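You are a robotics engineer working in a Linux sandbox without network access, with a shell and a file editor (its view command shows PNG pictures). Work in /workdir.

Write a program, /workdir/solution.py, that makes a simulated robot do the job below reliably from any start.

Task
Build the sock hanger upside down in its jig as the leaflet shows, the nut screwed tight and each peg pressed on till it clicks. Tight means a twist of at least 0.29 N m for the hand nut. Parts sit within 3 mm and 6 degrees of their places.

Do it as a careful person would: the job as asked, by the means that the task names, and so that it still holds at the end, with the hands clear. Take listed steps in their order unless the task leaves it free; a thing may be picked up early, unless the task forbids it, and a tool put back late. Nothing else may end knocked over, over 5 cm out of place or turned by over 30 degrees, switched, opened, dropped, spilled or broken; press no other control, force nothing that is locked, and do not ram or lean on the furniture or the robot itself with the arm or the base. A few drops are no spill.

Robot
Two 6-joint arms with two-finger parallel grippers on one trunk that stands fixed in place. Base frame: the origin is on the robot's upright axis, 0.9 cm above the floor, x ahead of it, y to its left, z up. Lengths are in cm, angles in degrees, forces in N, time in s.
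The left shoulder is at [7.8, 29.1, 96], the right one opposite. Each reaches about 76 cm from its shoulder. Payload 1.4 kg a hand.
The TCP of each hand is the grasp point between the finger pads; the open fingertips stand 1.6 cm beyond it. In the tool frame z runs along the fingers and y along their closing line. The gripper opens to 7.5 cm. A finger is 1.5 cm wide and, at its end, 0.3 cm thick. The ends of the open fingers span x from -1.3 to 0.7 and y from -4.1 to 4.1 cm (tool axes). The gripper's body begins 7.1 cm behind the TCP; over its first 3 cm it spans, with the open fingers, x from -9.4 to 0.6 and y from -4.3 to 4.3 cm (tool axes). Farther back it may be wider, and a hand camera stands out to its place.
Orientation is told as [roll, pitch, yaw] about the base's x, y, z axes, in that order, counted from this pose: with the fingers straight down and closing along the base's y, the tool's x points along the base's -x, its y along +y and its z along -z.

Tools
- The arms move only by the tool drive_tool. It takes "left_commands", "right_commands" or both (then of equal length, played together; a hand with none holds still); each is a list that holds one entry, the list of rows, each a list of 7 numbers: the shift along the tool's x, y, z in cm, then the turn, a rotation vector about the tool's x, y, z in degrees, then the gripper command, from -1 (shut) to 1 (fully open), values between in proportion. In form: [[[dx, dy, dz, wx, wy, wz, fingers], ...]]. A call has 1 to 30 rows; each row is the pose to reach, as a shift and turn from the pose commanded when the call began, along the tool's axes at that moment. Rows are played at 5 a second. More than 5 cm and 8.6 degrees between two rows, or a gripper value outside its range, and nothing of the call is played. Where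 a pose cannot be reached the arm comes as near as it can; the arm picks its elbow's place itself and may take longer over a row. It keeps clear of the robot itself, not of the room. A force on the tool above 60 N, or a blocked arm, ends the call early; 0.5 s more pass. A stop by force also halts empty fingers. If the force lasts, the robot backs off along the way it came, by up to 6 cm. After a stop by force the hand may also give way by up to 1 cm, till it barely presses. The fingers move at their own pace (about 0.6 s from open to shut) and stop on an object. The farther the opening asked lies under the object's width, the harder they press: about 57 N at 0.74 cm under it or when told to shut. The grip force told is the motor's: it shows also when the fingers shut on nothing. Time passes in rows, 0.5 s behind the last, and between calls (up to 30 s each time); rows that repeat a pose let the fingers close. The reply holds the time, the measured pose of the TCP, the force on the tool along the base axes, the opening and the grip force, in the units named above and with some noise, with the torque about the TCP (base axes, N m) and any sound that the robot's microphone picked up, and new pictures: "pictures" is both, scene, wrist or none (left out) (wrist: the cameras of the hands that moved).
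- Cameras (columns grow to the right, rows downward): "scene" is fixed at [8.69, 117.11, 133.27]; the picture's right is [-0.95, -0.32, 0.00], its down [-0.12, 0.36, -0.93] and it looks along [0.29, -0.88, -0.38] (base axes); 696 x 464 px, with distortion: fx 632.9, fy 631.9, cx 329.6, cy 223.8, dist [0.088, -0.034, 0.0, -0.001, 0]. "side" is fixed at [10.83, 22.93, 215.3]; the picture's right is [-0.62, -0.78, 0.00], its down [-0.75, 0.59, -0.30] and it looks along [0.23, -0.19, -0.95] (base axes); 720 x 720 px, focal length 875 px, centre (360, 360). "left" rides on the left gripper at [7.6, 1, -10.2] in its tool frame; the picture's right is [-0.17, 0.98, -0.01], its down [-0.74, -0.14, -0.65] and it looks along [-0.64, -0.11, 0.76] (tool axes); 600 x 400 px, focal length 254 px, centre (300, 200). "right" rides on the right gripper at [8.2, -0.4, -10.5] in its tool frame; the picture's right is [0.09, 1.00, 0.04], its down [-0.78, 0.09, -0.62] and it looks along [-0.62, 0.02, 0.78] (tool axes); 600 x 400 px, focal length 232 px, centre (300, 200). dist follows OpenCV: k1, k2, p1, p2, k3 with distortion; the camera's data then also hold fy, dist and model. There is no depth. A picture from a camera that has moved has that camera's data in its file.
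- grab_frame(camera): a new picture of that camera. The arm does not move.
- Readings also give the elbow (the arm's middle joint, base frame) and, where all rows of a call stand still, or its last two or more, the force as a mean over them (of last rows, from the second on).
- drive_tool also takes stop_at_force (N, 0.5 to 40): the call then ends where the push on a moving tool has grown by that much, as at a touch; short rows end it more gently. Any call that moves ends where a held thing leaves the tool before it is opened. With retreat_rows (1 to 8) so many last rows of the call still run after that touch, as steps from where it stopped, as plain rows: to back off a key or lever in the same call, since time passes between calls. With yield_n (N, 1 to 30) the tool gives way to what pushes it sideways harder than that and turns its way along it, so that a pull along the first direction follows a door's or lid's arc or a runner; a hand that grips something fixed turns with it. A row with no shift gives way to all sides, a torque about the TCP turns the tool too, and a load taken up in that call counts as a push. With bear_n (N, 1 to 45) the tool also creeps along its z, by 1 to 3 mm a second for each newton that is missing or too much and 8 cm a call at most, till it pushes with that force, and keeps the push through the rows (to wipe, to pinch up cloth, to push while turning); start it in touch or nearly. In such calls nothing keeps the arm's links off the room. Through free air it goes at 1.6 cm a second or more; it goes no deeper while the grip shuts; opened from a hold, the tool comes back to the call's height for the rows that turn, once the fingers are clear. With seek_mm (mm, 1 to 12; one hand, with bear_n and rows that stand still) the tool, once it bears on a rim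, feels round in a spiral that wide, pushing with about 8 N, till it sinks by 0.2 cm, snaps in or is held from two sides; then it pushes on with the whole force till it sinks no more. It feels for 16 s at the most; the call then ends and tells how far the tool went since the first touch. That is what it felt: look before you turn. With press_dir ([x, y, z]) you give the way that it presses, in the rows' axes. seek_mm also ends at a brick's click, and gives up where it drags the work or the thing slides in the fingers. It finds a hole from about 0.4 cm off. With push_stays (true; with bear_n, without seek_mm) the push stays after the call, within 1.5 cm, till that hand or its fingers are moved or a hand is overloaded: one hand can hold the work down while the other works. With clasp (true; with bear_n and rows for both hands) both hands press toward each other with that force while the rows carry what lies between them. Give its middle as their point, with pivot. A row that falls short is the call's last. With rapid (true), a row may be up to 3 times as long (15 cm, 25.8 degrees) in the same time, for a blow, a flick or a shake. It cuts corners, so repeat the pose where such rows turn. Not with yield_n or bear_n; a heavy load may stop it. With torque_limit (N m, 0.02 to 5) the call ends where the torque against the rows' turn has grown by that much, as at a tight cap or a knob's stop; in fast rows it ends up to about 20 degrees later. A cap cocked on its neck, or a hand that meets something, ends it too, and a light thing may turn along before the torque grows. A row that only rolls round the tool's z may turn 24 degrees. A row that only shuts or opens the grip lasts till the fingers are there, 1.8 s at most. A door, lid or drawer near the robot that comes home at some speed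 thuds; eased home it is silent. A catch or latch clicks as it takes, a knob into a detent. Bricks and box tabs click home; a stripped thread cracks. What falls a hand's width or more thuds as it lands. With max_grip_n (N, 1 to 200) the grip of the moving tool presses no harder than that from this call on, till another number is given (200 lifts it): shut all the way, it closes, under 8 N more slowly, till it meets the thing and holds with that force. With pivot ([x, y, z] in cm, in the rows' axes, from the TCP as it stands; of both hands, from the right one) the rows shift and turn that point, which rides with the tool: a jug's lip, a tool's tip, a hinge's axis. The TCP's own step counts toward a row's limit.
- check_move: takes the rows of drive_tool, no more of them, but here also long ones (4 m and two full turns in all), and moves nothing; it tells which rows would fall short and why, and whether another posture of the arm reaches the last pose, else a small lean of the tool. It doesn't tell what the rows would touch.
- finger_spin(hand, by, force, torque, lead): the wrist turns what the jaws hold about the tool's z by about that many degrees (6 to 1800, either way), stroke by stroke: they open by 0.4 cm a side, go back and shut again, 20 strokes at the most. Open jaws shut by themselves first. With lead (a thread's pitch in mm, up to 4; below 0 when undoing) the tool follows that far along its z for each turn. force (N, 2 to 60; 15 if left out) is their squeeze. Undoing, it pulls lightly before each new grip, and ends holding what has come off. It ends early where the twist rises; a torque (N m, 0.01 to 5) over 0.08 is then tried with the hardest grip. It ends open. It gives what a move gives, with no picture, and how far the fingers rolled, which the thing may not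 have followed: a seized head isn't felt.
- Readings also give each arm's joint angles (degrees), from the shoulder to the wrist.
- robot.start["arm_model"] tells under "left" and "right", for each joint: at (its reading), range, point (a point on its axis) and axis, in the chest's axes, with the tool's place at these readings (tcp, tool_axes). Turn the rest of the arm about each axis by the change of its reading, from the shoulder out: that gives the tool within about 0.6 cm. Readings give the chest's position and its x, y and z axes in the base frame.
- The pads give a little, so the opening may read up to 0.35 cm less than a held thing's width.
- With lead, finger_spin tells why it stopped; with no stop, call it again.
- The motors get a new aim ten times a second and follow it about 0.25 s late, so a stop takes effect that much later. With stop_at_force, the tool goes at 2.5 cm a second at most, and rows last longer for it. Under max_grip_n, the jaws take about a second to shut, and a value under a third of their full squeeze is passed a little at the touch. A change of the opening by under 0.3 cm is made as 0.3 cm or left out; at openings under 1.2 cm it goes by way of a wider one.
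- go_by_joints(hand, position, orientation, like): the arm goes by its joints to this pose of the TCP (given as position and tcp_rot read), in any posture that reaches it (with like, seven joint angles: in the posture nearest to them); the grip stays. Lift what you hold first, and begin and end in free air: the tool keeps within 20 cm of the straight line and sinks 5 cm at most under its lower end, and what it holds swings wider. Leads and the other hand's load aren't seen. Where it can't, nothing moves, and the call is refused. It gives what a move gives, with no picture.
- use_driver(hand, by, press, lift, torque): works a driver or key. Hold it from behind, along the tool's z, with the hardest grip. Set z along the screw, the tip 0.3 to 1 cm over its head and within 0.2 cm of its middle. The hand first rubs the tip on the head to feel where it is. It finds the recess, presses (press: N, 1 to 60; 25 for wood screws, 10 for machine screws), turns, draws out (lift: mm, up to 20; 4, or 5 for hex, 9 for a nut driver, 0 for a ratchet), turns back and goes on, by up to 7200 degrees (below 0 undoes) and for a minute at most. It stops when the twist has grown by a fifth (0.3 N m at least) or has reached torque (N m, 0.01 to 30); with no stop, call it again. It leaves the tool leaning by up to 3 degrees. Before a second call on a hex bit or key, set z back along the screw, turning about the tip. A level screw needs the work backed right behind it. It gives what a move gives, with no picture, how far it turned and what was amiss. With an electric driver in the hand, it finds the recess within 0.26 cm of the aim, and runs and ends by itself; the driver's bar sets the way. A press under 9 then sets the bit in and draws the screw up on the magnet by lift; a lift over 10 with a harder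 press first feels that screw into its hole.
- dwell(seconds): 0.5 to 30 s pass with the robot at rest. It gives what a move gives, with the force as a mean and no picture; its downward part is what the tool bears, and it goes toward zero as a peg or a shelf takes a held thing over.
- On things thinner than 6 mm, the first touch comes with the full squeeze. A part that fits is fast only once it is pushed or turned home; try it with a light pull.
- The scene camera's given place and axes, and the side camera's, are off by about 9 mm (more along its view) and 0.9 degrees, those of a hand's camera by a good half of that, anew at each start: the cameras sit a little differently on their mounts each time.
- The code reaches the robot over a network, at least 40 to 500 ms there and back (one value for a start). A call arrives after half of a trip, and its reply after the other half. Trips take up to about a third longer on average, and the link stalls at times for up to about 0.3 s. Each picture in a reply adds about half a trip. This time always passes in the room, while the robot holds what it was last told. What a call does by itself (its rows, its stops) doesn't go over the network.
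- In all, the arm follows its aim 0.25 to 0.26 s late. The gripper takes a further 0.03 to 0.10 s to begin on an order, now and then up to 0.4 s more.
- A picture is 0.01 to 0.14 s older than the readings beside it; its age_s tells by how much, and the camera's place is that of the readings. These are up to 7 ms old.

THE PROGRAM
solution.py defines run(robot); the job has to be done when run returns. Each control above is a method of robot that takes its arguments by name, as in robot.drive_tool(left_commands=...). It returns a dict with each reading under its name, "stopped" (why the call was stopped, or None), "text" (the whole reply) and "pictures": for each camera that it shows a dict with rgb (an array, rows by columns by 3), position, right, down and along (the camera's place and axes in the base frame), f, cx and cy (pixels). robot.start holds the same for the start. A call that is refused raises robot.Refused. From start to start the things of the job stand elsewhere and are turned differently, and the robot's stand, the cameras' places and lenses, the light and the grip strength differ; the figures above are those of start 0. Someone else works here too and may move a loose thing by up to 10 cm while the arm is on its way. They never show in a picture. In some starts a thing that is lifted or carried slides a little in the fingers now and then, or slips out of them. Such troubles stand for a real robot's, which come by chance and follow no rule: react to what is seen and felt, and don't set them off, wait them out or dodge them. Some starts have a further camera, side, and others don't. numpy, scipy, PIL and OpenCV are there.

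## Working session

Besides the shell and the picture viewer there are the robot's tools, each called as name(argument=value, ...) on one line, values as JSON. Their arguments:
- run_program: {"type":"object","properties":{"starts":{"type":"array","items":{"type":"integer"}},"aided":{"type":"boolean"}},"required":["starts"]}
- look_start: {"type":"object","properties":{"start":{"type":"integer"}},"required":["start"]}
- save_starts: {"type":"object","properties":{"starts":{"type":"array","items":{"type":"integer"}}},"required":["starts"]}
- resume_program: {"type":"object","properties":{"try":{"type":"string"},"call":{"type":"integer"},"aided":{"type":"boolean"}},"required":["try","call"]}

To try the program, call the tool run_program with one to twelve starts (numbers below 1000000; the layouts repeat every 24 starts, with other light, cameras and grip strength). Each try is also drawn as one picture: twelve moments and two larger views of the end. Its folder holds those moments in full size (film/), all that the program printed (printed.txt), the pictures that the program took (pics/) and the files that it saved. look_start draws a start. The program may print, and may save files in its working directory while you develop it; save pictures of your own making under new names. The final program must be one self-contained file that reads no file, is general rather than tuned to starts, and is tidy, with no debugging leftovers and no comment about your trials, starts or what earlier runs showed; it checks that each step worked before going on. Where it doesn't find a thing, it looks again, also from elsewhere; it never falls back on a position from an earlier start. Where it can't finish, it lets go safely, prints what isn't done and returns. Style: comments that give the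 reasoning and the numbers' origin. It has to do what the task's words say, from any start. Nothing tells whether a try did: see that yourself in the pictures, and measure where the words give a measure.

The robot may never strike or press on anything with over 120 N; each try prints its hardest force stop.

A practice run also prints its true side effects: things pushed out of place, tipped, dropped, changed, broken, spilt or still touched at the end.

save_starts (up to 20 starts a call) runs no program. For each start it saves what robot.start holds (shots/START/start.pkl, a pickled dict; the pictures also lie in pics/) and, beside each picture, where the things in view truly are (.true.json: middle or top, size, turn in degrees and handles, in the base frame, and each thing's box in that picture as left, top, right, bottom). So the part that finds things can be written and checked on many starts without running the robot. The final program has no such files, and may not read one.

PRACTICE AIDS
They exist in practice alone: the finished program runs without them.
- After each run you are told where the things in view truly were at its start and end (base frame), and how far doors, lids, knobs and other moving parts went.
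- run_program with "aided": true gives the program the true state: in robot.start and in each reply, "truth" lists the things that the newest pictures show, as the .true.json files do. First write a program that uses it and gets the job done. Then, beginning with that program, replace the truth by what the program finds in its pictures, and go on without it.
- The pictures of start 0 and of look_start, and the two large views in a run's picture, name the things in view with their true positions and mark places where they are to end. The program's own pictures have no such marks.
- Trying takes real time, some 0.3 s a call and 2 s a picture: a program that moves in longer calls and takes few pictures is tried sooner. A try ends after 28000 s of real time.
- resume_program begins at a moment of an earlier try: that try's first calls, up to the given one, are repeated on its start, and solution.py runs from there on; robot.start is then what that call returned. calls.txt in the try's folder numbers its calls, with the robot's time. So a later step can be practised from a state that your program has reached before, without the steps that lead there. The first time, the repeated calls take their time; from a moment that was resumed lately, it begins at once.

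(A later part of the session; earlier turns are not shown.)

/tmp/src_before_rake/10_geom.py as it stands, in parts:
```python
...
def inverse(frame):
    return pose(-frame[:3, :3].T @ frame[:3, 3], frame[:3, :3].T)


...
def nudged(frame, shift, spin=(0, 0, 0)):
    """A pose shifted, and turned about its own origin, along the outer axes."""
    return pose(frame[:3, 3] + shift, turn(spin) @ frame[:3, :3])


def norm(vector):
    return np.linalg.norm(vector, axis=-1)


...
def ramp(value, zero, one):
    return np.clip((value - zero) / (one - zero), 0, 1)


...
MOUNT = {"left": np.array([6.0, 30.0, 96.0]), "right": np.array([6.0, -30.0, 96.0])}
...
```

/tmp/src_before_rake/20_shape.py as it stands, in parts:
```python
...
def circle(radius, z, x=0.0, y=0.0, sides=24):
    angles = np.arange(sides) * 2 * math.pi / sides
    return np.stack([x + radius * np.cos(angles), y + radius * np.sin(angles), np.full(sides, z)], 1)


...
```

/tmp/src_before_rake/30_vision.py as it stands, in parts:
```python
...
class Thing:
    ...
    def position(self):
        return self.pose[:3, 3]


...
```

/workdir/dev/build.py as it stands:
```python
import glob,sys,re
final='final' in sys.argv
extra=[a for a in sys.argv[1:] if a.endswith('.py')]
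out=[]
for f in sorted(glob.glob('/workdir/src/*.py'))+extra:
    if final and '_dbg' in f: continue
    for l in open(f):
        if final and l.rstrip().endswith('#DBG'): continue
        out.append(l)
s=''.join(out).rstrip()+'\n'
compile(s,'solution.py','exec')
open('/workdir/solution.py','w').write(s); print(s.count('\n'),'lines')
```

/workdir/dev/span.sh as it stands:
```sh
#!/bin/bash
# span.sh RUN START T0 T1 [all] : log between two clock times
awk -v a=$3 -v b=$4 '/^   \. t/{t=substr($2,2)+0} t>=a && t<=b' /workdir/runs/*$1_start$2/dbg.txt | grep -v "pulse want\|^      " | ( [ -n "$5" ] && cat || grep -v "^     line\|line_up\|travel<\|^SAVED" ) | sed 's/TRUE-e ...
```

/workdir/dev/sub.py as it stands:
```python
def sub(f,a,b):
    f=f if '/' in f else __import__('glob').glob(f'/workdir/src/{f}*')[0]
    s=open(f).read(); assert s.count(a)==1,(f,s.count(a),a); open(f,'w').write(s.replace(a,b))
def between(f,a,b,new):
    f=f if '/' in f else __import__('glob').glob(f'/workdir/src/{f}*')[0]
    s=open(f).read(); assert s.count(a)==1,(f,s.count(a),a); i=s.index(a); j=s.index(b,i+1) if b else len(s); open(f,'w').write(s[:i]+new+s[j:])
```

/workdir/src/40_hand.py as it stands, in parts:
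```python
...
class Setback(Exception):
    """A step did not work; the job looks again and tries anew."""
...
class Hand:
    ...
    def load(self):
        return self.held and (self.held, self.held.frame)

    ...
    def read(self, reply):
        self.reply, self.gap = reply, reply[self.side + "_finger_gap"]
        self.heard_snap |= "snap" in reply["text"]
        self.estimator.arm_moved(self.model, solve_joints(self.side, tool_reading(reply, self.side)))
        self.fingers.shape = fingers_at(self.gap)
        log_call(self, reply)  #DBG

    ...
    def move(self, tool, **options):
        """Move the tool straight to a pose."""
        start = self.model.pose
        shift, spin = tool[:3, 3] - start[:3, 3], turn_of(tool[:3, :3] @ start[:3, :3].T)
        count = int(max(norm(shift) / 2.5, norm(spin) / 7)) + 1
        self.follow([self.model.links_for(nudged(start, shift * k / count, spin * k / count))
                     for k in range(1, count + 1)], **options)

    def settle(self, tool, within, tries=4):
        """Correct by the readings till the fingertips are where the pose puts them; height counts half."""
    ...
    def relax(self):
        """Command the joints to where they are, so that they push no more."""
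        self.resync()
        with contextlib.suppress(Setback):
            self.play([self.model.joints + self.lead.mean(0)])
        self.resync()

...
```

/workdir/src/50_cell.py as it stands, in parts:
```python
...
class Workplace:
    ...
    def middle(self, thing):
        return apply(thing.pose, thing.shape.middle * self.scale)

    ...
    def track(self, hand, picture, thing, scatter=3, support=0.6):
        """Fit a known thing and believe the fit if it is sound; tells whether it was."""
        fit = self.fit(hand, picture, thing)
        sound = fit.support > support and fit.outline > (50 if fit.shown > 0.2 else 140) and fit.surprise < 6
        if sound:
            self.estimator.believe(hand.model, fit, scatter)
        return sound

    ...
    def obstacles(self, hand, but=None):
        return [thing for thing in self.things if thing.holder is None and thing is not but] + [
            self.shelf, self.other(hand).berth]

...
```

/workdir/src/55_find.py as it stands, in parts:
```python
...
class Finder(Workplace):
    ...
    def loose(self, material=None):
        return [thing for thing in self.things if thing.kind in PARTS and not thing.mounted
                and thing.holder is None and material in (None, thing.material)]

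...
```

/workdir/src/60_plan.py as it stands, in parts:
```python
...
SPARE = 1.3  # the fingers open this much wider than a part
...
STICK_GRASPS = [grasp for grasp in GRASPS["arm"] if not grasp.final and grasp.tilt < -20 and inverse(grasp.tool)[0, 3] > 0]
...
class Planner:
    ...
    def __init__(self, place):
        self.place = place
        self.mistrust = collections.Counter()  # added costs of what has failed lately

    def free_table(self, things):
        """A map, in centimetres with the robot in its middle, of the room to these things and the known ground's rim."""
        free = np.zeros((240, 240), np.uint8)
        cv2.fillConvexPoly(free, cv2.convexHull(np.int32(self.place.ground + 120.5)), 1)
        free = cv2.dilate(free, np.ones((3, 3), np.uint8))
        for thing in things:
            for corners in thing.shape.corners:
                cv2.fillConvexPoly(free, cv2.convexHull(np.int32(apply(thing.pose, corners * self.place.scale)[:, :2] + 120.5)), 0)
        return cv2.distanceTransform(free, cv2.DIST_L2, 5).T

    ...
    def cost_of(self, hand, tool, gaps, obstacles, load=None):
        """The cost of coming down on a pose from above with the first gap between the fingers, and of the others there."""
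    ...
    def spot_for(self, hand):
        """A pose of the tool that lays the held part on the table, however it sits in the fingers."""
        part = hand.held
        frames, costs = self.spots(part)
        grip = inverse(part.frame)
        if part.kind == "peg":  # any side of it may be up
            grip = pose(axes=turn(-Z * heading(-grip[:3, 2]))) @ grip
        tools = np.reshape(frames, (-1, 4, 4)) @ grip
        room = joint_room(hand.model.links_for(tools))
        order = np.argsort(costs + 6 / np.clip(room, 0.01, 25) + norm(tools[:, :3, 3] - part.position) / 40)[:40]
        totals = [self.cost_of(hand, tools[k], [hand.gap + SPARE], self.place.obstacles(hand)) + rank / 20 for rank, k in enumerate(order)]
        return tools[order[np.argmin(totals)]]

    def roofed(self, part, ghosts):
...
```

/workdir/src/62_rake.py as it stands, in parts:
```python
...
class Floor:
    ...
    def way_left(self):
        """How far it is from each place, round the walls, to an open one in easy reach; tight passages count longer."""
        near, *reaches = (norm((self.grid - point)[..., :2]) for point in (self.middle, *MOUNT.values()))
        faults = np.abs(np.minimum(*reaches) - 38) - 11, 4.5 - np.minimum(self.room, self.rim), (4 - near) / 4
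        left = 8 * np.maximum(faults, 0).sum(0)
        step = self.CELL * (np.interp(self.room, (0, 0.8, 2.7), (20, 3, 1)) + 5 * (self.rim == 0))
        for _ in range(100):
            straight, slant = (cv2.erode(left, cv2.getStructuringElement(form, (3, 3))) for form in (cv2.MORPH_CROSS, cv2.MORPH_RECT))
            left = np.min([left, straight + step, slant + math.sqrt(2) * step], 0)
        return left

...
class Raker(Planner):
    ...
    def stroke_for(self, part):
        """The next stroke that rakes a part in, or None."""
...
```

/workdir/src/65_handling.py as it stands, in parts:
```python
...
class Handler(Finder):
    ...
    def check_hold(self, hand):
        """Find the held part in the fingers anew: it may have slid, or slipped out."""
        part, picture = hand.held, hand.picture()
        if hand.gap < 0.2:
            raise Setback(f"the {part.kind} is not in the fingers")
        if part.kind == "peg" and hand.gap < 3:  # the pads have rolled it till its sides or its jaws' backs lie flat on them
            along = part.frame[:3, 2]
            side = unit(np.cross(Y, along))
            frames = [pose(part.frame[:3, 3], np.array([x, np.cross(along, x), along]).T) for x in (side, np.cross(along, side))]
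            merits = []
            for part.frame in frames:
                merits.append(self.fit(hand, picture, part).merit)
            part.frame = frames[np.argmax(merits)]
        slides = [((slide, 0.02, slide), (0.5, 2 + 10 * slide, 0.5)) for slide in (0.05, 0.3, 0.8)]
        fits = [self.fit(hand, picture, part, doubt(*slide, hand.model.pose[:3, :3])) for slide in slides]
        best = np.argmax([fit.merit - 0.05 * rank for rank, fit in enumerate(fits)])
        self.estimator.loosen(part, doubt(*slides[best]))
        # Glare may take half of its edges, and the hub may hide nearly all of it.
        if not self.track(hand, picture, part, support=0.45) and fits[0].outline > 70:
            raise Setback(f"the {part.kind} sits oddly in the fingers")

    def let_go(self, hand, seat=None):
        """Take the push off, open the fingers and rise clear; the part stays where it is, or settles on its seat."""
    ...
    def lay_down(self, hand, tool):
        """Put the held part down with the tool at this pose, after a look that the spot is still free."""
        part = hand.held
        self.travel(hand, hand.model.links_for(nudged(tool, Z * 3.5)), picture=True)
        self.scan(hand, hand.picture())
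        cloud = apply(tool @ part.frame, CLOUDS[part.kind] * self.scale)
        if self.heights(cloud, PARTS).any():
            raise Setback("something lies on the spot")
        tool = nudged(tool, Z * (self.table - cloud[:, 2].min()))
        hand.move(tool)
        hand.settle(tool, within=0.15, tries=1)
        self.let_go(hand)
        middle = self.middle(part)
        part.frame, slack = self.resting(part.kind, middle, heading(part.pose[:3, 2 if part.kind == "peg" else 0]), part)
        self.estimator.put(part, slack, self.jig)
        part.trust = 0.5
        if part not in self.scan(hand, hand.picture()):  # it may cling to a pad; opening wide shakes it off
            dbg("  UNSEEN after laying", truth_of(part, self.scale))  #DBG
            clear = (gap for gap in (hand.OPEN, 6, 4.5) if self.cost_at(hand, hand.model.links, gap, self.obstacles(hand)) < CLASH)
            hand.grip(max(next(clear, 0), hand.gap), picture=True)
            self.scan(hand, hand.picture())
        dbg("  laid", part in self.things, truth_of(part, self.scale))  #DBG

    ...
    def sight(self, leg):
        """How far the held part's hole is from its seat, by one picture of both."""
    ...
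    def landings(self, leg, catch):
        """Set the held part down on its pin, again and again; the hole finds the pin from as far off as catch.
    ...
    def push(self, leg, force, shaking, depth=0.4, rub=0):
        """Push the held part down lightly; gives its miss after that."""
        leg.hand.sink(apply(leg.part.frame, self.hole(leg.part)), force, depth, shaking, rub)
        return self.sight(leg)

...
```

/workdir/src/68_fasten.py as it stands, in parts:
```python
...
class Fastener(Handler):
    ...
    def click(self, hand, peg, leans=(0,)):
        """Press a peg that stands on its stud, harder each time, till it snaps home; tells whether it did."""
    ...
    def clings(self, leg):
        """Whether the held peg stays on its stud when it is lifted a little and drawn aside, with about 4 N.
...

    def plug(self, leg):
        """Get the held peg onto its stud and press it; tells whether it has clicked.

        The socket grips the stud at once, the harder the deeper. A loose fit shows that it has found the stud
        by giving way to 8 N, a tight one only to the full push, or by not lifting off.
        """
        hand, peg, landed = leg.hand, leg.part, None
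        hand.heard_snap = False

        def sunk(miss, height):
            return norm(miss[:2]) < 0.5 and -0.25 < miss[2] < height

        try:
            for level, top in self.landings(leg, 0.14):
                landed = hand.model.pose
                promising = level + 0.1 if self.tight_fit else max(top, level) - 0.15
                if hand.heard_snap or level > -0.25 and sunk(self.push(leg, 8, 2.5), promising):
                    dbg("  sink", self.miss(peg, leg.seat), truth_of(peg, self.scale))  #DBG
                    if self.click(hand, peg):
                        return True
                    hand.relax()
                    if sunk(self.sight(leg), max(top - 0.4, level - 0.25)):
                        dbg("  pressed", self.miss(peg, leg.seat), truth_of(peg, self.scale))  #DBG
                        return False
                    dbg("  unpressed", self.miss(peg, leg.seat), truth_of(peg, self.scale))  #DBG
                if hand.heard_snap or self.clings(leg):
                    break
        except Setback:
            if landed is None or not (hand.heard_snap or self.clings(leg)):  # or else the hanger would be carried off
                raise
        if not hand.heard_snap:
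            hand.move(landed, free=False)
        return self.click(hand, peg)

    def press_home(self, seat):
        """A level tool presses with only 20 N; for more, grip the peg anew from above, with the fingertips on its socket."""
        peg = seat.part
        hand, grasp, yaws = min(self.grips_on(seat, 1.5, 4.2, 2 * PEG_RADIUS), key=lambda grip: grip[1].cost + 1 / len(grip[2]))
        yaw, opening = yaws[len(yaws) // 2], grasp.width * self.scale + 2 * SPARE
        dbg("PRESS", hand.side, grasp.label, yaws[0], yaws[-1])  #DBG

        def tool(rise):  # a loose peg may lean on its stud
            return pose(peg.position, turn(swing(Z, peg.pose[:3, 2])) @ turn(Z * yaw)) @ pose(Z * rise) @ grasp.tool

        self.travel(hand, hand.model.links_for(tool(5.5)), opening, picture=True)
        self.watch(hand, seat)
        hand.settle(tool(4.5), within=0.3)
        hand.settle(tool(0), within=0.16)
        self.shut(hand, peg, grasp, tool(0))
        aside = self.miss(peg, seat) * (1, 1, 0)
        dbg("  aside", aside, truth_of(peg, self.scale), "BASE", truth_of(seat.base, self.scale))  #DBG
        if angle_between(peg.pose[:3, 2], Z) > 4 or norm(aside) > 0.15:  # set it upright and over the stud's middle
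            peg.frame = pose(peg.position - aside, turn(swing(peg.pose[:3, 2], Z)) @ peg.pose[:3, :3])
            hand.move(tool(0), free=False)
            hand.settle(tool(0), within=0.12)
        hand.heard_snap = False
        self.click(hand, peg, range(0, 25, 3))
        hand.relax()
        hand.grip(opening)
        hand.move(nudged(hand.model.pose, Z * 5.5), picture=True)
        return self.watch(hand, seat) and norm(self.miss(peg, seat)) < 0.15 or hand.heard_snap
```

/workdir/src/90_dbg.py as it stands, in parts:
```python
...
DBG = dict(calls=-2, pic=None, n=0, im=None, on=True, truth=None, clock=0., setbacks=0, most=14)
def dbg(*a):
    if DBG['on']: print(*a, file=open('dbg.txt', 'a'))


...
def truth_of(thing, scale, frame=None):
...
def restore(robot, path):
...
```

```bash
cd /workdir && grep -h "  pressed" runs/03[5-9]_*/dbg.txt runs/04*/dbg.txt | sed 's/TRUE-est/T/g; s/  */ /g; s/\[ /[/g; s/ yaw [-0-9.\/]*//g; s/ foot.*//' | awk '{printf "%s%s", $0, (NR%2?" |":"\n")}'; echo; python dev/brief.py 044 34 | tail -9 | cut -c1-150; dev/span.sh 044 34 1603 1660 | grep -v "click<\| press " | sed "s/lag \[[^]]*\]//; s/\['stops.*//" | head -30
```

```text
 pressed [0.05 -0.04 0.5 ] level 0.81 T [0.23 -0.44 0.17] tilt 1/2 | pressed [0.05 0.19 0.69] level 1.03 T [0.78 -0.38 0.03] tilt 1/2
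 pressed [0.06 -0.1 0.52] level 0.87 T [0.93 -0.21 0.22] tilt 5/5 | pressed [-0.05 0.04 0.61] level 0.97 T [0.89 -0.12 0.07] tilt 3/3
 pressed [0.06 -0.03 0.53] level 0.89 T [0.99 -0.26 0.11] tilt 2/3 | pressed [0.06 -0.13 0.64] level 1.01 T [0.83 -0. -0.02] tilt 1/2
 pressed [0.04 0.05 0.5 ] level 0.91 T [0.93 -0.36 0.14] tilt 2/2 | pressed [0.11 -0.23 0.65] level 1.00 T [0.78 -0.11 0.01] tilt 1/0
 pressed [0.03 0.16 0.94] level 0.93 T [0.13 0.89 0.16] tilt 3/3 | pressed [-0.06 -0.02 0.43] level 0.85 T [0.18 0.53 0.16] tilt 3/3
 pressed [-0.23 -0.08 0.41] level 0.86 T [0.45 0.16 -0.19] tilt 4/2 | pressed [0.26 0.21 1. ] level 0.98 T [0.28 -0.27 0.07] tilt 3/4
 pressed [0.18 0.38 0.98] level 0.94 T [0.3 0.02 -0.04] tilt 4/3 | pressed [-0.13 -0.04 0.53] level 0.65 T [0.59 0.11 0.02] tilt 4/2
 pressed [0.07 0.08 0.48] level 0.87 T [0.17 -0.15 0.03] tilt 3/1 | pressed [0.08 -0.05 0.56] level 0.92 T [0.32 0.11 0.07] tilt 1/2
 pressed [0.09 -0.02 0.49] T [0.45 -0.33 0.09] tilt 3/2 | pressed [0.19 -0.23 0.52] T [0.39 -0.41 0.01] tilt 2/2
 pressed [0.16 0.02 0.47] T [0.25 -0.36 0.1 ] tilt 1/1 | pressed [0.05 0.07 0.58] T [0.52 0.13 -0.05] tilt 1/2
 pressed [-0. 0.01 0.5 ] T [0.65 0.15 0.07] tilt 1/2 | pressed [-0.1 0.04 0.59] T [0.6 0.1 0.05] tilt 0/1
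 pressed [0.18 0.3 0.57] T [0.6 0.15 -0. ] tilt 2/2 | pressed [0.18 -0.01 0.49] T [0.65 0.07 0.05] tilt 2/3
 pressed [0.04 0.05 0.55] T [-0.39 -0.28 0.07] tilt 4/4 | pressed [-0.01 -0.02 0.51] T [-0.2 -0.33 0.09] tilt 2/2
 pressed [0.03 -0.12 0.51] T [-0.32 -0.11 0.12] tilt 2/2 | pressed [-0.03 -0.03 0.57] T [-0.42 -0.23 0.02] tilt 1/1
 pressed [0.06 -0.06 0.52] T [-0.25 -0.25 0.2 ] tilt 1/2 | pressed [0. -0.04 0.63] T [-0.14 -0.17 0.07] tilt 1/2
 pressed [0.19 0.01 0.58] T [-0.51 -0.35 0.06] tilt 1/3 | pressed [0.1 0.14 0.13] T [0.29 -0.67 0.01] tilt 0/1
 pressed [0.02 0.06 0.56] T [0.52 0.18 -0.04] tilt 3/3 | pressed [0.03 -0.04 0.57] T [0.54 0.18 0.04] tilt 2/3
 pressed [0.07 -0.08 0.66] T [0.53 0.17 -0.14] tilt 2/2 | pressed [-0.01 -0.03 0.57] T [0.56 0.21 0. ] tilt 2/2
 pressed [0.02 0.1 0.5 ] T [0.61 0.2 0. ] tilt 2/2 | pressed [0.07 0.02 0.49] T [0.62 0.06 0.04] tilt 2/3
 pressed [-0.24 -0.2 0.38] T [0.71 0.16 0.14] tilt 5/6 | pressed [0.19 -0.05 0.62] T [0.56 0.14 -0.06] tilt 1/2
 pressed [0.11 0.02 0.55] T [0.52 0.07 0.06] tilt 1/1 | pressed [-0.04 0.07 0.43] T [0.28 -0.96 0.1 ] tilt 0/1
 pressed [0.18 -0.07 0.52] T [-0.22 -0.67 0.1 ] tilt 1/2 | pressed [0.05 0.02 0.53] T [-0.24 -0.53 0.19] tilt 3/3
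 pressed [0.06 -0.03 0.48] T [0.03 -0.57 0.18] tilt 2/3 | pressed [0.19 0.05 0.54] T [-0.44 -0.69 0.22] tilt 1/2
 pressed [0.17 -0.06 0.53] T [-0.06 -0.6 0.24] tilt 2/2 | pressed [0.15 0.04 0.5 ] T [-0.39 -0.59 0.17] tilt 1/1
 pressed [0.09 0.03 0.51] T [-0.23 -0.5 0.06] tilt 1/1 | pressed [0.12 0.15 0.5 ] T [0.65 -0.42 -0.22] tilt 2/3
 pressed [0.13 -0.18 0.55] T [0.65 -0.34 -0.16] tilt 1/3 | pressed [0.14 -0.02 0.54] T [0.67 -0.4 -0.17] tilt 1/1
 pressed [0.07 -0.09 0.45] T [0.47 -0.07 0. ] tilt 4/4 | pressed [0.15 0.05 0.54] T [0.15 -0.31 -0.15] tilt 1/1
 pressed [0.12 -0.07 0.54] T [0.42 -0.22 -0.18] tilt 2/1 | pressed [0.13 -0.03 0.61] T [0.46 -0.02 -0.13] tilt 1/1
 pressed [-0.06 -0.21 0.44] T [0.21 -0.2 0.15] tilt 1/0 | pressed [0.14 0.19 0.47] T [0.15 -0.38 0.18] tilt 3/3
 pressed [0.05 -0.07 0.57] T [0.2 -0.25 0.18] tilt 1/2 | pressed [0.04 -0.18 0.55] T [0.18 -0.04 0.14] tilt 0/2
 pressed [0.1 0.08 0.59] T [0.17 -0.21 0.2 ] tilt 1/2 | pressed [0.28 -0.1 0.43] T [0.32 -0.54 0.22] tilt 1/1
 pressed [-0.01 0.05 0.98] T [0.22 -0.15 -0.06] tilt 1/3 | pressed [-0.15 -0.01 0.55] T [0.29 -0.23 0.2 ] tilt 1/1
 pressed [-0.03 -0.01 0.49] T [0.19 -0.6 0.08] tilt 2/2 | pressed [0.19 0.11 0.46] T [-0.12 0.53 0.06] tilt 2/2
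 pressed [0. -0.08 0.45] T [0.24 0.4 0.16] tilt 2/2 | pressed [-0.07 0.12 0.45] T [0.46 -0.38 0.14] tilt 0/1
 pressed [0.08 -0.23 0.5 ] T [0.35 -0.05 0.12] tilt 3/2 | pressed [0.02 0.04 0.41] T [0.38 -0.34 0.13] tilt 4/4
 pressed [-0.13 0.01 0.35] T [0.48 -0.24 0.23] tilt 3/2 | pressed [0.25 0.11 0.57] T [-0.03 -0.6 -0.15] tilt 1/2
 pressed [0.11 0.12 0.59] T [-0.06 -0.4 0.02] tilt 1/2 | pressed [-0.31 -0.19 0.52] T [0.26 -0.3 0.03] tilt 3/1
 pressed [0.01 0.02 0.56] T [0.17 -0.34 -0.04] tilt 2/2 | pressed [0.06 -0.04 0.58] T [0.14 -0.5 0.05] tilt 2/3
 pressed [-0.4 -0.16 0.42] T [0.22 -0.52 0.28] tilt 1/2 | pressed [-0.01 0.09 0.19] T [0.21 -0.38 -0.08] tilt 1/1
 pressed [0.06 -0.01 0.5 ] T [0.04 -0.29 0.12] tilt 1/1 | pressed [0. -0.06 0.53] T [0.08 -0.22 0.06] tilt 2/1
 pressed [0.1 -0.04 0.58] T [0.34 -0.42 0.18] tilt 2/3 | pressed [0.05 -0.03 0.68] T [0.44 -0.31 0.01] tilt 3/4
 pressed [0.06 0. 0.58] T [0.34 -0.28 0.14] tilt 1/1 | pressed [-0.09 0.06 0.84] T [0.49 -0.42 -0.23] tilt 3/3
 pressed [-0. -0.05 0.51] T [0.4 -0.38 0.13] tilt 1/1 | pressed [0.23 0.07 0.58] T [0.23 -0.28 0.19] tilt 2/2
 pressed [-0.05 0.04 0.52] T [0.36 -0.24 0.12] tilt 1/0 | pressed [0.09 0.3 0.1 ] T [0.65 0.1 0.17] tilt 9/1
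 pressed [-0.06 0.12 0.54] T [0.41 -0.48 0.08] tilt 2/1 | pressed [0.11 0.02 0.6 ] T [0.2 -0.31 0.05] tilt 2/3
 pressed [0.02 -0.08 0.59] T [0.6 0.25 -0.02] tilt 2/2 | pressed [0.07 -0.06 0.52] T [0.48 0.09 -0.09] tilt 2/2
 pressed [0.01 0.02 0.58] T [0.57 0.19 0.01] tilt 1/1 | pressed [0.1 0.02 0.55] T [0.61 0.02 0.01] tilt 1/2
 pressed [0. -0.05 0.57] T [0.54 0.26 0.01] tilt 2/3 | pressed [0.06 -0.47 0.37] T [0.42 0.36 0.14] tilt 1/1
 pressed [-0.03 -0.01 0.52] T [0.81 0.09 0.03] tilt 3/1 |
1450 v401  blue l x2.9 y0 t-24 s0/0 (36,22) c1.3 seat |hlUhlspC
1515 v416  PRESS left (0, 1.5, 0, 12) 89 -135 |(40)
1542 v418  blue r x2.9 y0 t-24 s-30/15 (63,-28) c11.6 seat |hlspCCC !the peg did not stay on its seat
1603 v431  blue r x2.9 y180 t44 s0/0 (42,-4) c10.9 seat | !the peg is not where it was
1614 v432  blue l x2.9 y0 t-12 s0/0 (42,-4) c10.7 seat | !the peg is not where it was
1630 v433  blue l x2.9 y0 t-24 s0/0 (42,-4) c10.8 seat |hls-UhlspC
1698 v449  PRESS right (0, 1.5, 0, 12) 145 -79 |
1733 v451  red r x2.9 y0 t0 s0/0 (46,-24) c1.6 seat |hlspC
1776 v468  PRESS left (0, 1.5, 0, 24) 26 -79 |(40)
 . t1603.3 r move<recover [39.79 -5.78 95.41]  F [-4.5, -3.2, -2.4] gap 7.48 
PICK peg blue right (2.85, -0.47, 180, 44) (0, 0) [42.04 -3.81 83.33] cost 10.9 seat
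SETBACK the peg is not where it was
 . t1611.7 r relax<recover<persist [42.58 -4.59 90.24]  F [-0.1, -0.5, 0.0] gap 2.8 
 . t1612.9 r grip<recover<persist [42.58 -4.6 90.24]  F [-4.4, 0.3, -0.5] gap 4.12 
 . t1614.4 r move<recover [42.57 -4.57 93.73]  F [-1.7, -0.4, -4.1] gap 4.12 
PICK peg blue left (2.85, -0.47, 0, -12) (0, 0) [41.97 -3.71 83.31] cost 10.7 seat
SETBACK the peg is not where it was
 . t1627.5 l relax<recover<persist [41.27 -2.8 89.38]  F [0.6, -0.2, -1.1] gap 2.88 
 . t1628.7 l grip<recover<persist [41.28 -2.79 89.39]  F [-0.6, 0.6, -0.7] gap 4.16 
 . t1630.2 l move<recover [41.39 -2.79 93.01]  F [0.2, -0.4, -6.3] gap 4.16 
PICK peg blue left (2.85, -0.47, 0, -24) (0, 0) [41.79 -3.73 83.07] cost 10.8 seat
 . t1637.0 l move<settle [40.62 -3.69 87.28]  F [-2.1, 8.5, 1.8] gap 2.88 
 . t1638.8 l move<pick [40.65 -3.09 85.52]  F [3.4, -7.1, -4.5] gap 2.88 
 . t1639.9 l pulse<settle<pick [40.69 -3.67 85.78]  F [0.2, 0.7, -0.2] gap 2.88 
 . t1641.0 l pulse<settle<pick [40.61 -3.51 85.62]  F [0.4, 1.8, -0.5] gap 2.88 
 at grasp err [-0.01 -0.04 -0.11] T [0.74 -0.18 0.1 ] tilt 0/1 foot [83.1, 88.4]
 . t1642.3 l grip<shut<pick [40.62 -3.5 85.62]  F [-1.0, 2.2, 0.3] gap 1.26 
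 . t1643.8 l move<pick [40.68 -3.59 89.33]  F [1.0, 0.1, -4.7] gap 1.26 
 lifted gap 1.26 T [1.01 -0.48 0.09] tilt 1/2 foot [86.9, 92.1]
 . t1649.9 l move<landings [40.83 -3.36 86.71]  F [1.2, -0.6, 3.4] gap 1.26 
 hover [-0.07 -0.01 1.26] T [0.4 -0.6 0.14] tilt 2/0 foot [84.3, 89.6]
 . t1654.9 l land<landings<plug [40.98 -3.44 86.37]  F [-4.2, 2.2, 6.3] gap 1.26 
 . t1657.3 l sink<push<landings [41.09 -3.57 86.33]  F [0.4, 1.3, 6.4] gap 1.26 
 land [0.22 -0.2 0.98] want [0. 0. 0.88] T [0.42 -0.58 0.13] tilt 3/2 foot [84.0, 89.4]
 . t1659.8 l sink<push<plug [41.15 -3.54 86.13]  F [-3.0, 1.9, 12.4] gap 1.26 
 sink [0.25 -0.26 0.98] T [0.42 -0.6 0.15] tilt 4/2 foot [84.0, 89.4]
```

```bash
cd /workdir && cat > /tmp/e.py <<'EOF'
exec(open('/workdir/dev/sub.py').read())
between('68','    def plug(self, leg):','    def press_home(self, seat):','''    def plug(self, leg):
        """Get the held peg onto its stud and press it; tells whether it has clicked.

        The socket grips the stud at once, the harder the deeper, and short of the click it stands 3 to 7 mm high.
        A loose fit shows that it has found the stud by giving way to 8 N, a tight one only to the full push,
        or by not lifting off.
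        """
        hand, peg, landed = leg.hand, leg.part, None
        hand.heard_snap = False

        def sunk(miss, low, high):
            return norm(miss[:2]) < 0.5 and low < miss[2] < high

        def pressed(low, high):
            dbg("  sink", self.miss(peg, leg.seat), truth_of(peg, self.scale))  #DBG
            if self.click(hand, peg):
                return True
            hand.relax()
            miss = self.sight(leg)
            dbg("  pressed" if sunk(miss, low, high) else "  unpressed", miss, truth_of(peg, self.scale))  #DBG
            return sunk(miss, low, high)

        def stuck():
            if not hand.heard_snap:
                if not self.clings(leg):
                    return False
                hand.move(landed, free=False)
            return pressed(-0.25, top - 0.1)

        try:
            for level, top in self.landings(leg, 0.14):
                landed = hand.model.pose
                promising = level + 0.1 if self.tight_fit else max(top, level) - 0.15
                found = not hand.heard_snap and level > -0.25 and sunk(self.push(leg, 8, 2.5), -0.25, promising)
                if found and pressed(0.28, max(top - 0.4, level - 0.25)) or stuck():
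                    break
        except Setback:
            if landed is None or not stuck():  # or else the hanger would be carried off
                raise
        return hand.heard_snap

''')
sub('65','''        # Glare may take half of its edges, and the hub may hide nearly all of it.
        if not self.track(hand, picture, part, support=0.45) and fits[0].outline > 70:''','''        # Glare may take half of its edges, shade its ends, and the hub may hide nearly all of it.
        if not self.track(hand, picture, part, support=0.35 if part.kind == "arm" else 0.45) and fits[0].outline > 70:''')
sub('60','''        order = np.argsort(costs + 6 / np.clip(room, 0.01, 25) + norm(tools[:, :3, 3] - part.position) / 40)[:40]
        totals = [self.cost_of(hand, tools[k], [hand.gap + SPARE], self.place.obstacles(hand)) + rank / 20 for rank, k in enumerate(order)]
        return tools[order[np.argmin(totals)]]
''','''        costs = costs + 6 / np.clip(room, 0.01, 25) + norm(tools[:, :3, 3] - part.position) / 40
        least, best = math.inf, None
        for index in np.argsort(costs):
            if costs[index] < least and room[index] > 2:
                total = costs[index] + self.cost_of(hand, tools[index], [hand.gap + SPARE], self.place.obstacles(hand))
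                if total < least:
                    least, best = total, tools[index]
        if best is None:
            raise Setback(f"there is no spot for the {part.kind}")
        return best
''')
sub('60','''        self.mistrust = collections.Counter()  # added costs of what has failed lately
''','''        self.mistrust = collections.Counter()  # added costs of what has failed lately
        self.shunned = []  # places where a part did not get down to the table
''')
sub('60','''        free = cv2.dilate(free, np.ones((3, 3), np.uint8))
''','''        free = cv2.dilate(free, np.ones((3, 3), np.uint8))
        for x, y, _ in self.shunned:
            cv2.circle(free, (int(x + 120.5), int(y + 120.5)), 4, 0, cv2.FILLED)
''')
sub('65','''        hand.move(tool)
        hand.settle(tool, within=0.15, tries=1)
        self.let_go(hand)
''','''        hand.move(tool, pace=0.2)
        hand.settle(tool, within=0.15, tries=1)
        if (hand.model.pose - tool)[2, 3] > 1:
            self.planner.shunned.append(self.middle(part))
            raise Setback(f"the {part.kind} does not get down to the table")
        self.let_go(hand)
''')
sub('62','''        """How far it is from each place, round the walls, to an open one in easy reach; tight passages count longer."""
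        near, *reaches = (norm((self.grid - point)[..., :2]) for point in (self.middle, *MOUNT.values()))
        faults = np.abs(np.minimum(*reaches) - 38) - 11, 4.5 - np.minimum(self.room, self.rim), (4 - near) / 4
        left = 8 * np.maximum(faults, 0).sum(0)
        step = self.CELL * (np.interp(self.room, (0, 0.8, 2.7), (20, 3, 1)) + 5 * (self.rim == 0))
''','''        """How far it is from each place, round the walls, to an open one in easy reach.

        Tight passages count longer, and so do those far out: beyond 72 cm, not even a stick gets behind the part.
        """
        near, *reaches = (norm((self.grid - point)[..., :2]) for point in (self.middle, *MOUNT.values()))
        reach = np.minimum(*reaches)
        faults = np.abs(reach - 38) - 11, 4.5 - np.minimum(self.room, self.rim), (4 - near) / 4
        left = 8 * np.maximum(faults, 0).sum(0)
        step = self.CELL * (np.interp(self.room, (0, 0.8, 2.7), (20, 3, 1)) + 5 * (self.rim == 0) + 3 * ramp(reach, 64, 72))
''')
EOF
cp src/62_rake.py /tmp/62_old.py; python /tmp/e.py; python dev/build.py; grep -c "not in the fingers" runs/0[34]*/dbg.txt | grep -v ":0"; grep -h "SETBACK" runs/03[5-6]_*/dbg.txt runs/04[24]_*/dbg.txt | cut -c1-60 | sort | uniq -c | sort -rn; cat dev/ck.py; python - <<'EOF'
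import pickle,collections
T=pickle.load(open('/workdir/dev/alltruth.pkl','rb'))
c=collections.Counter()
for s,L in (T.items() if isinstance(T,dict) else enumerate(T)):
    for t in L: c[t['name'], int(round((t.get('tilt') or 0)/15)*15)]+=1
print(sorted(c.items()))
EOF
```

```text
2783 lines
     13 SETBACK the peg did not find its pin
     11 SETBACK no red peg is in sight and in reach
     10 SETBACK the arm sits oddly in the fingers
      7 SETBACK the peg is not where it was
      5 SETBACK the right arm was held up
      3 SETBACK the peg is not on its stud
      3 SETBACK the peg did not stay on its seat
      3 SETBACK the fingers do not get around the peg
      2 SETBACK the stick has slid in the fingers
      2 SETBACK the right arm stopped: stopped in row 3 (right hand)
      2 SETBACK the peg sits oddly in the fingers
      1 SETBACK the right arm stopped: out of reach
      1 SETBACK the left arm stopped: stopped in row 6 (left hand): 
      1 SETBACK the hand does not get over the peg
      1 SETBACK the fingers have missed the peg
      1 SETBACK the fingers do not get around the arm
      1 SETBACK the arm is not where it was
      1 SETBACK no clear way for the left arm
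import sys,glob; sys.path.insert(0,'/workdir/dev')
G={'__name__':'<run_path>'}; exec(compile(''.join(open(f).read() for f in sorted(glob.glob('/workdir/src/*.py'))),'solution.py','exec'),G); globals().update({k:v for k,v in G.items() if k!='__name__'})
DBG['on']=False
[(('clamp disc', 0), 40), (('hand nut', 0), 40), (('hanger arm', 0), 160), (('hanger hub', 0), 30), (('pin board', 0), 10), (('swivel peg', 75), 7), (('swivel peg', 90), 332), (('swivel peg', 105), 21)]
```

```bash
cd /workdir && cat > /tmp/t.py <<'EOF'
exec(open('/workdir/dev/ck.py').read())
import time
W,=restore(None,'runs/044_start30/stock.pkl')
red=W.loose('red')[0]
for shift in ((0,0),(2.8,4),(4.7,8.2)):
    f=red.frame.copy(); red.frame=nudged(f,np.array([*shift,0.]))
    t=time.time(); s=W.planner.stroke_for(red); print(W.middle(red), s and (s.hand.side, round(s.cost,1), s.shift.round(1), bool(s.fetch)), round(time.time()-t,1))
    red.frame=f
hand=W.hands[0]; arm=W.loose('teal')[0]
for g in STICK_GRASPS:
    arm.frame=inverse(g.tool); arm.holder=hand.model; hand.held=arm
    t=time.time(); tool=W.planner.spot_for(hand); print(g.label, tool[:3,3], W.planner.cost_of(hand,tool,[2.7],W.obstacles(hand)), round(time.time()-t,1))
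W,=restore(None,'runs/044_start32/stock.pkl')
p=max(W.loose('teal'),key=lambda p:p.position[0]); s=W.planner.stroke_for(p); print(W.middle(p), s and (s.hand.side, round(s.cost,1), s.shift.round(1), bool(s.fetch)))
EOF
python /tmp/t.py; cat dev/ready.py
```

```text
[68.52 -8.59 75.04] ('right', -4.1, array([  1.8, -10.3,   0. ]), True) 6.7
[71.32 -4.59 75.04] ('left', -7.6, array([-5.2, -9.1,  0. ]), True) 5.7
[73.22 -0.39 75.04] ('left', -8.2, array([-4.3, -7.4,  0. ]), True) 5.1
(-4.2, 0.22, 180, -32) [49.92 31.59 76.28] 0.6480178454943997 0.0
(-4.2, 0.22, 180, -24) [49.85 31.7  76.3 ] 0.6899694351635085 0.0
(3.6, 0.22, 0, -32) [50.41 30.77 76.28] 0.6480178454942898 0.0
(3.6, 0.22, 0, -24) [50.34 30.89 76.3 ] 0.6899694351636262 0.0
[73.72 -7.36 74.57] ('right', -8.3, array([-5.2,  9.1,  0. ]), True)


def run(robot):
    job = Job(robot)
    try:
        job.persist(job.survey); job.persist(job.take_stock)
        for k in range(12):
            try:
                if job.make_ready(): break
            except job.troubles as e:
                dbg('SETBACK', e); job.recover()
            checkpoint(job, 'ready%d' % k)
    finally:
        flush_pic()
```

```bash
cd /workdir && python dev/build.py
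```

```text
2783 lines
```

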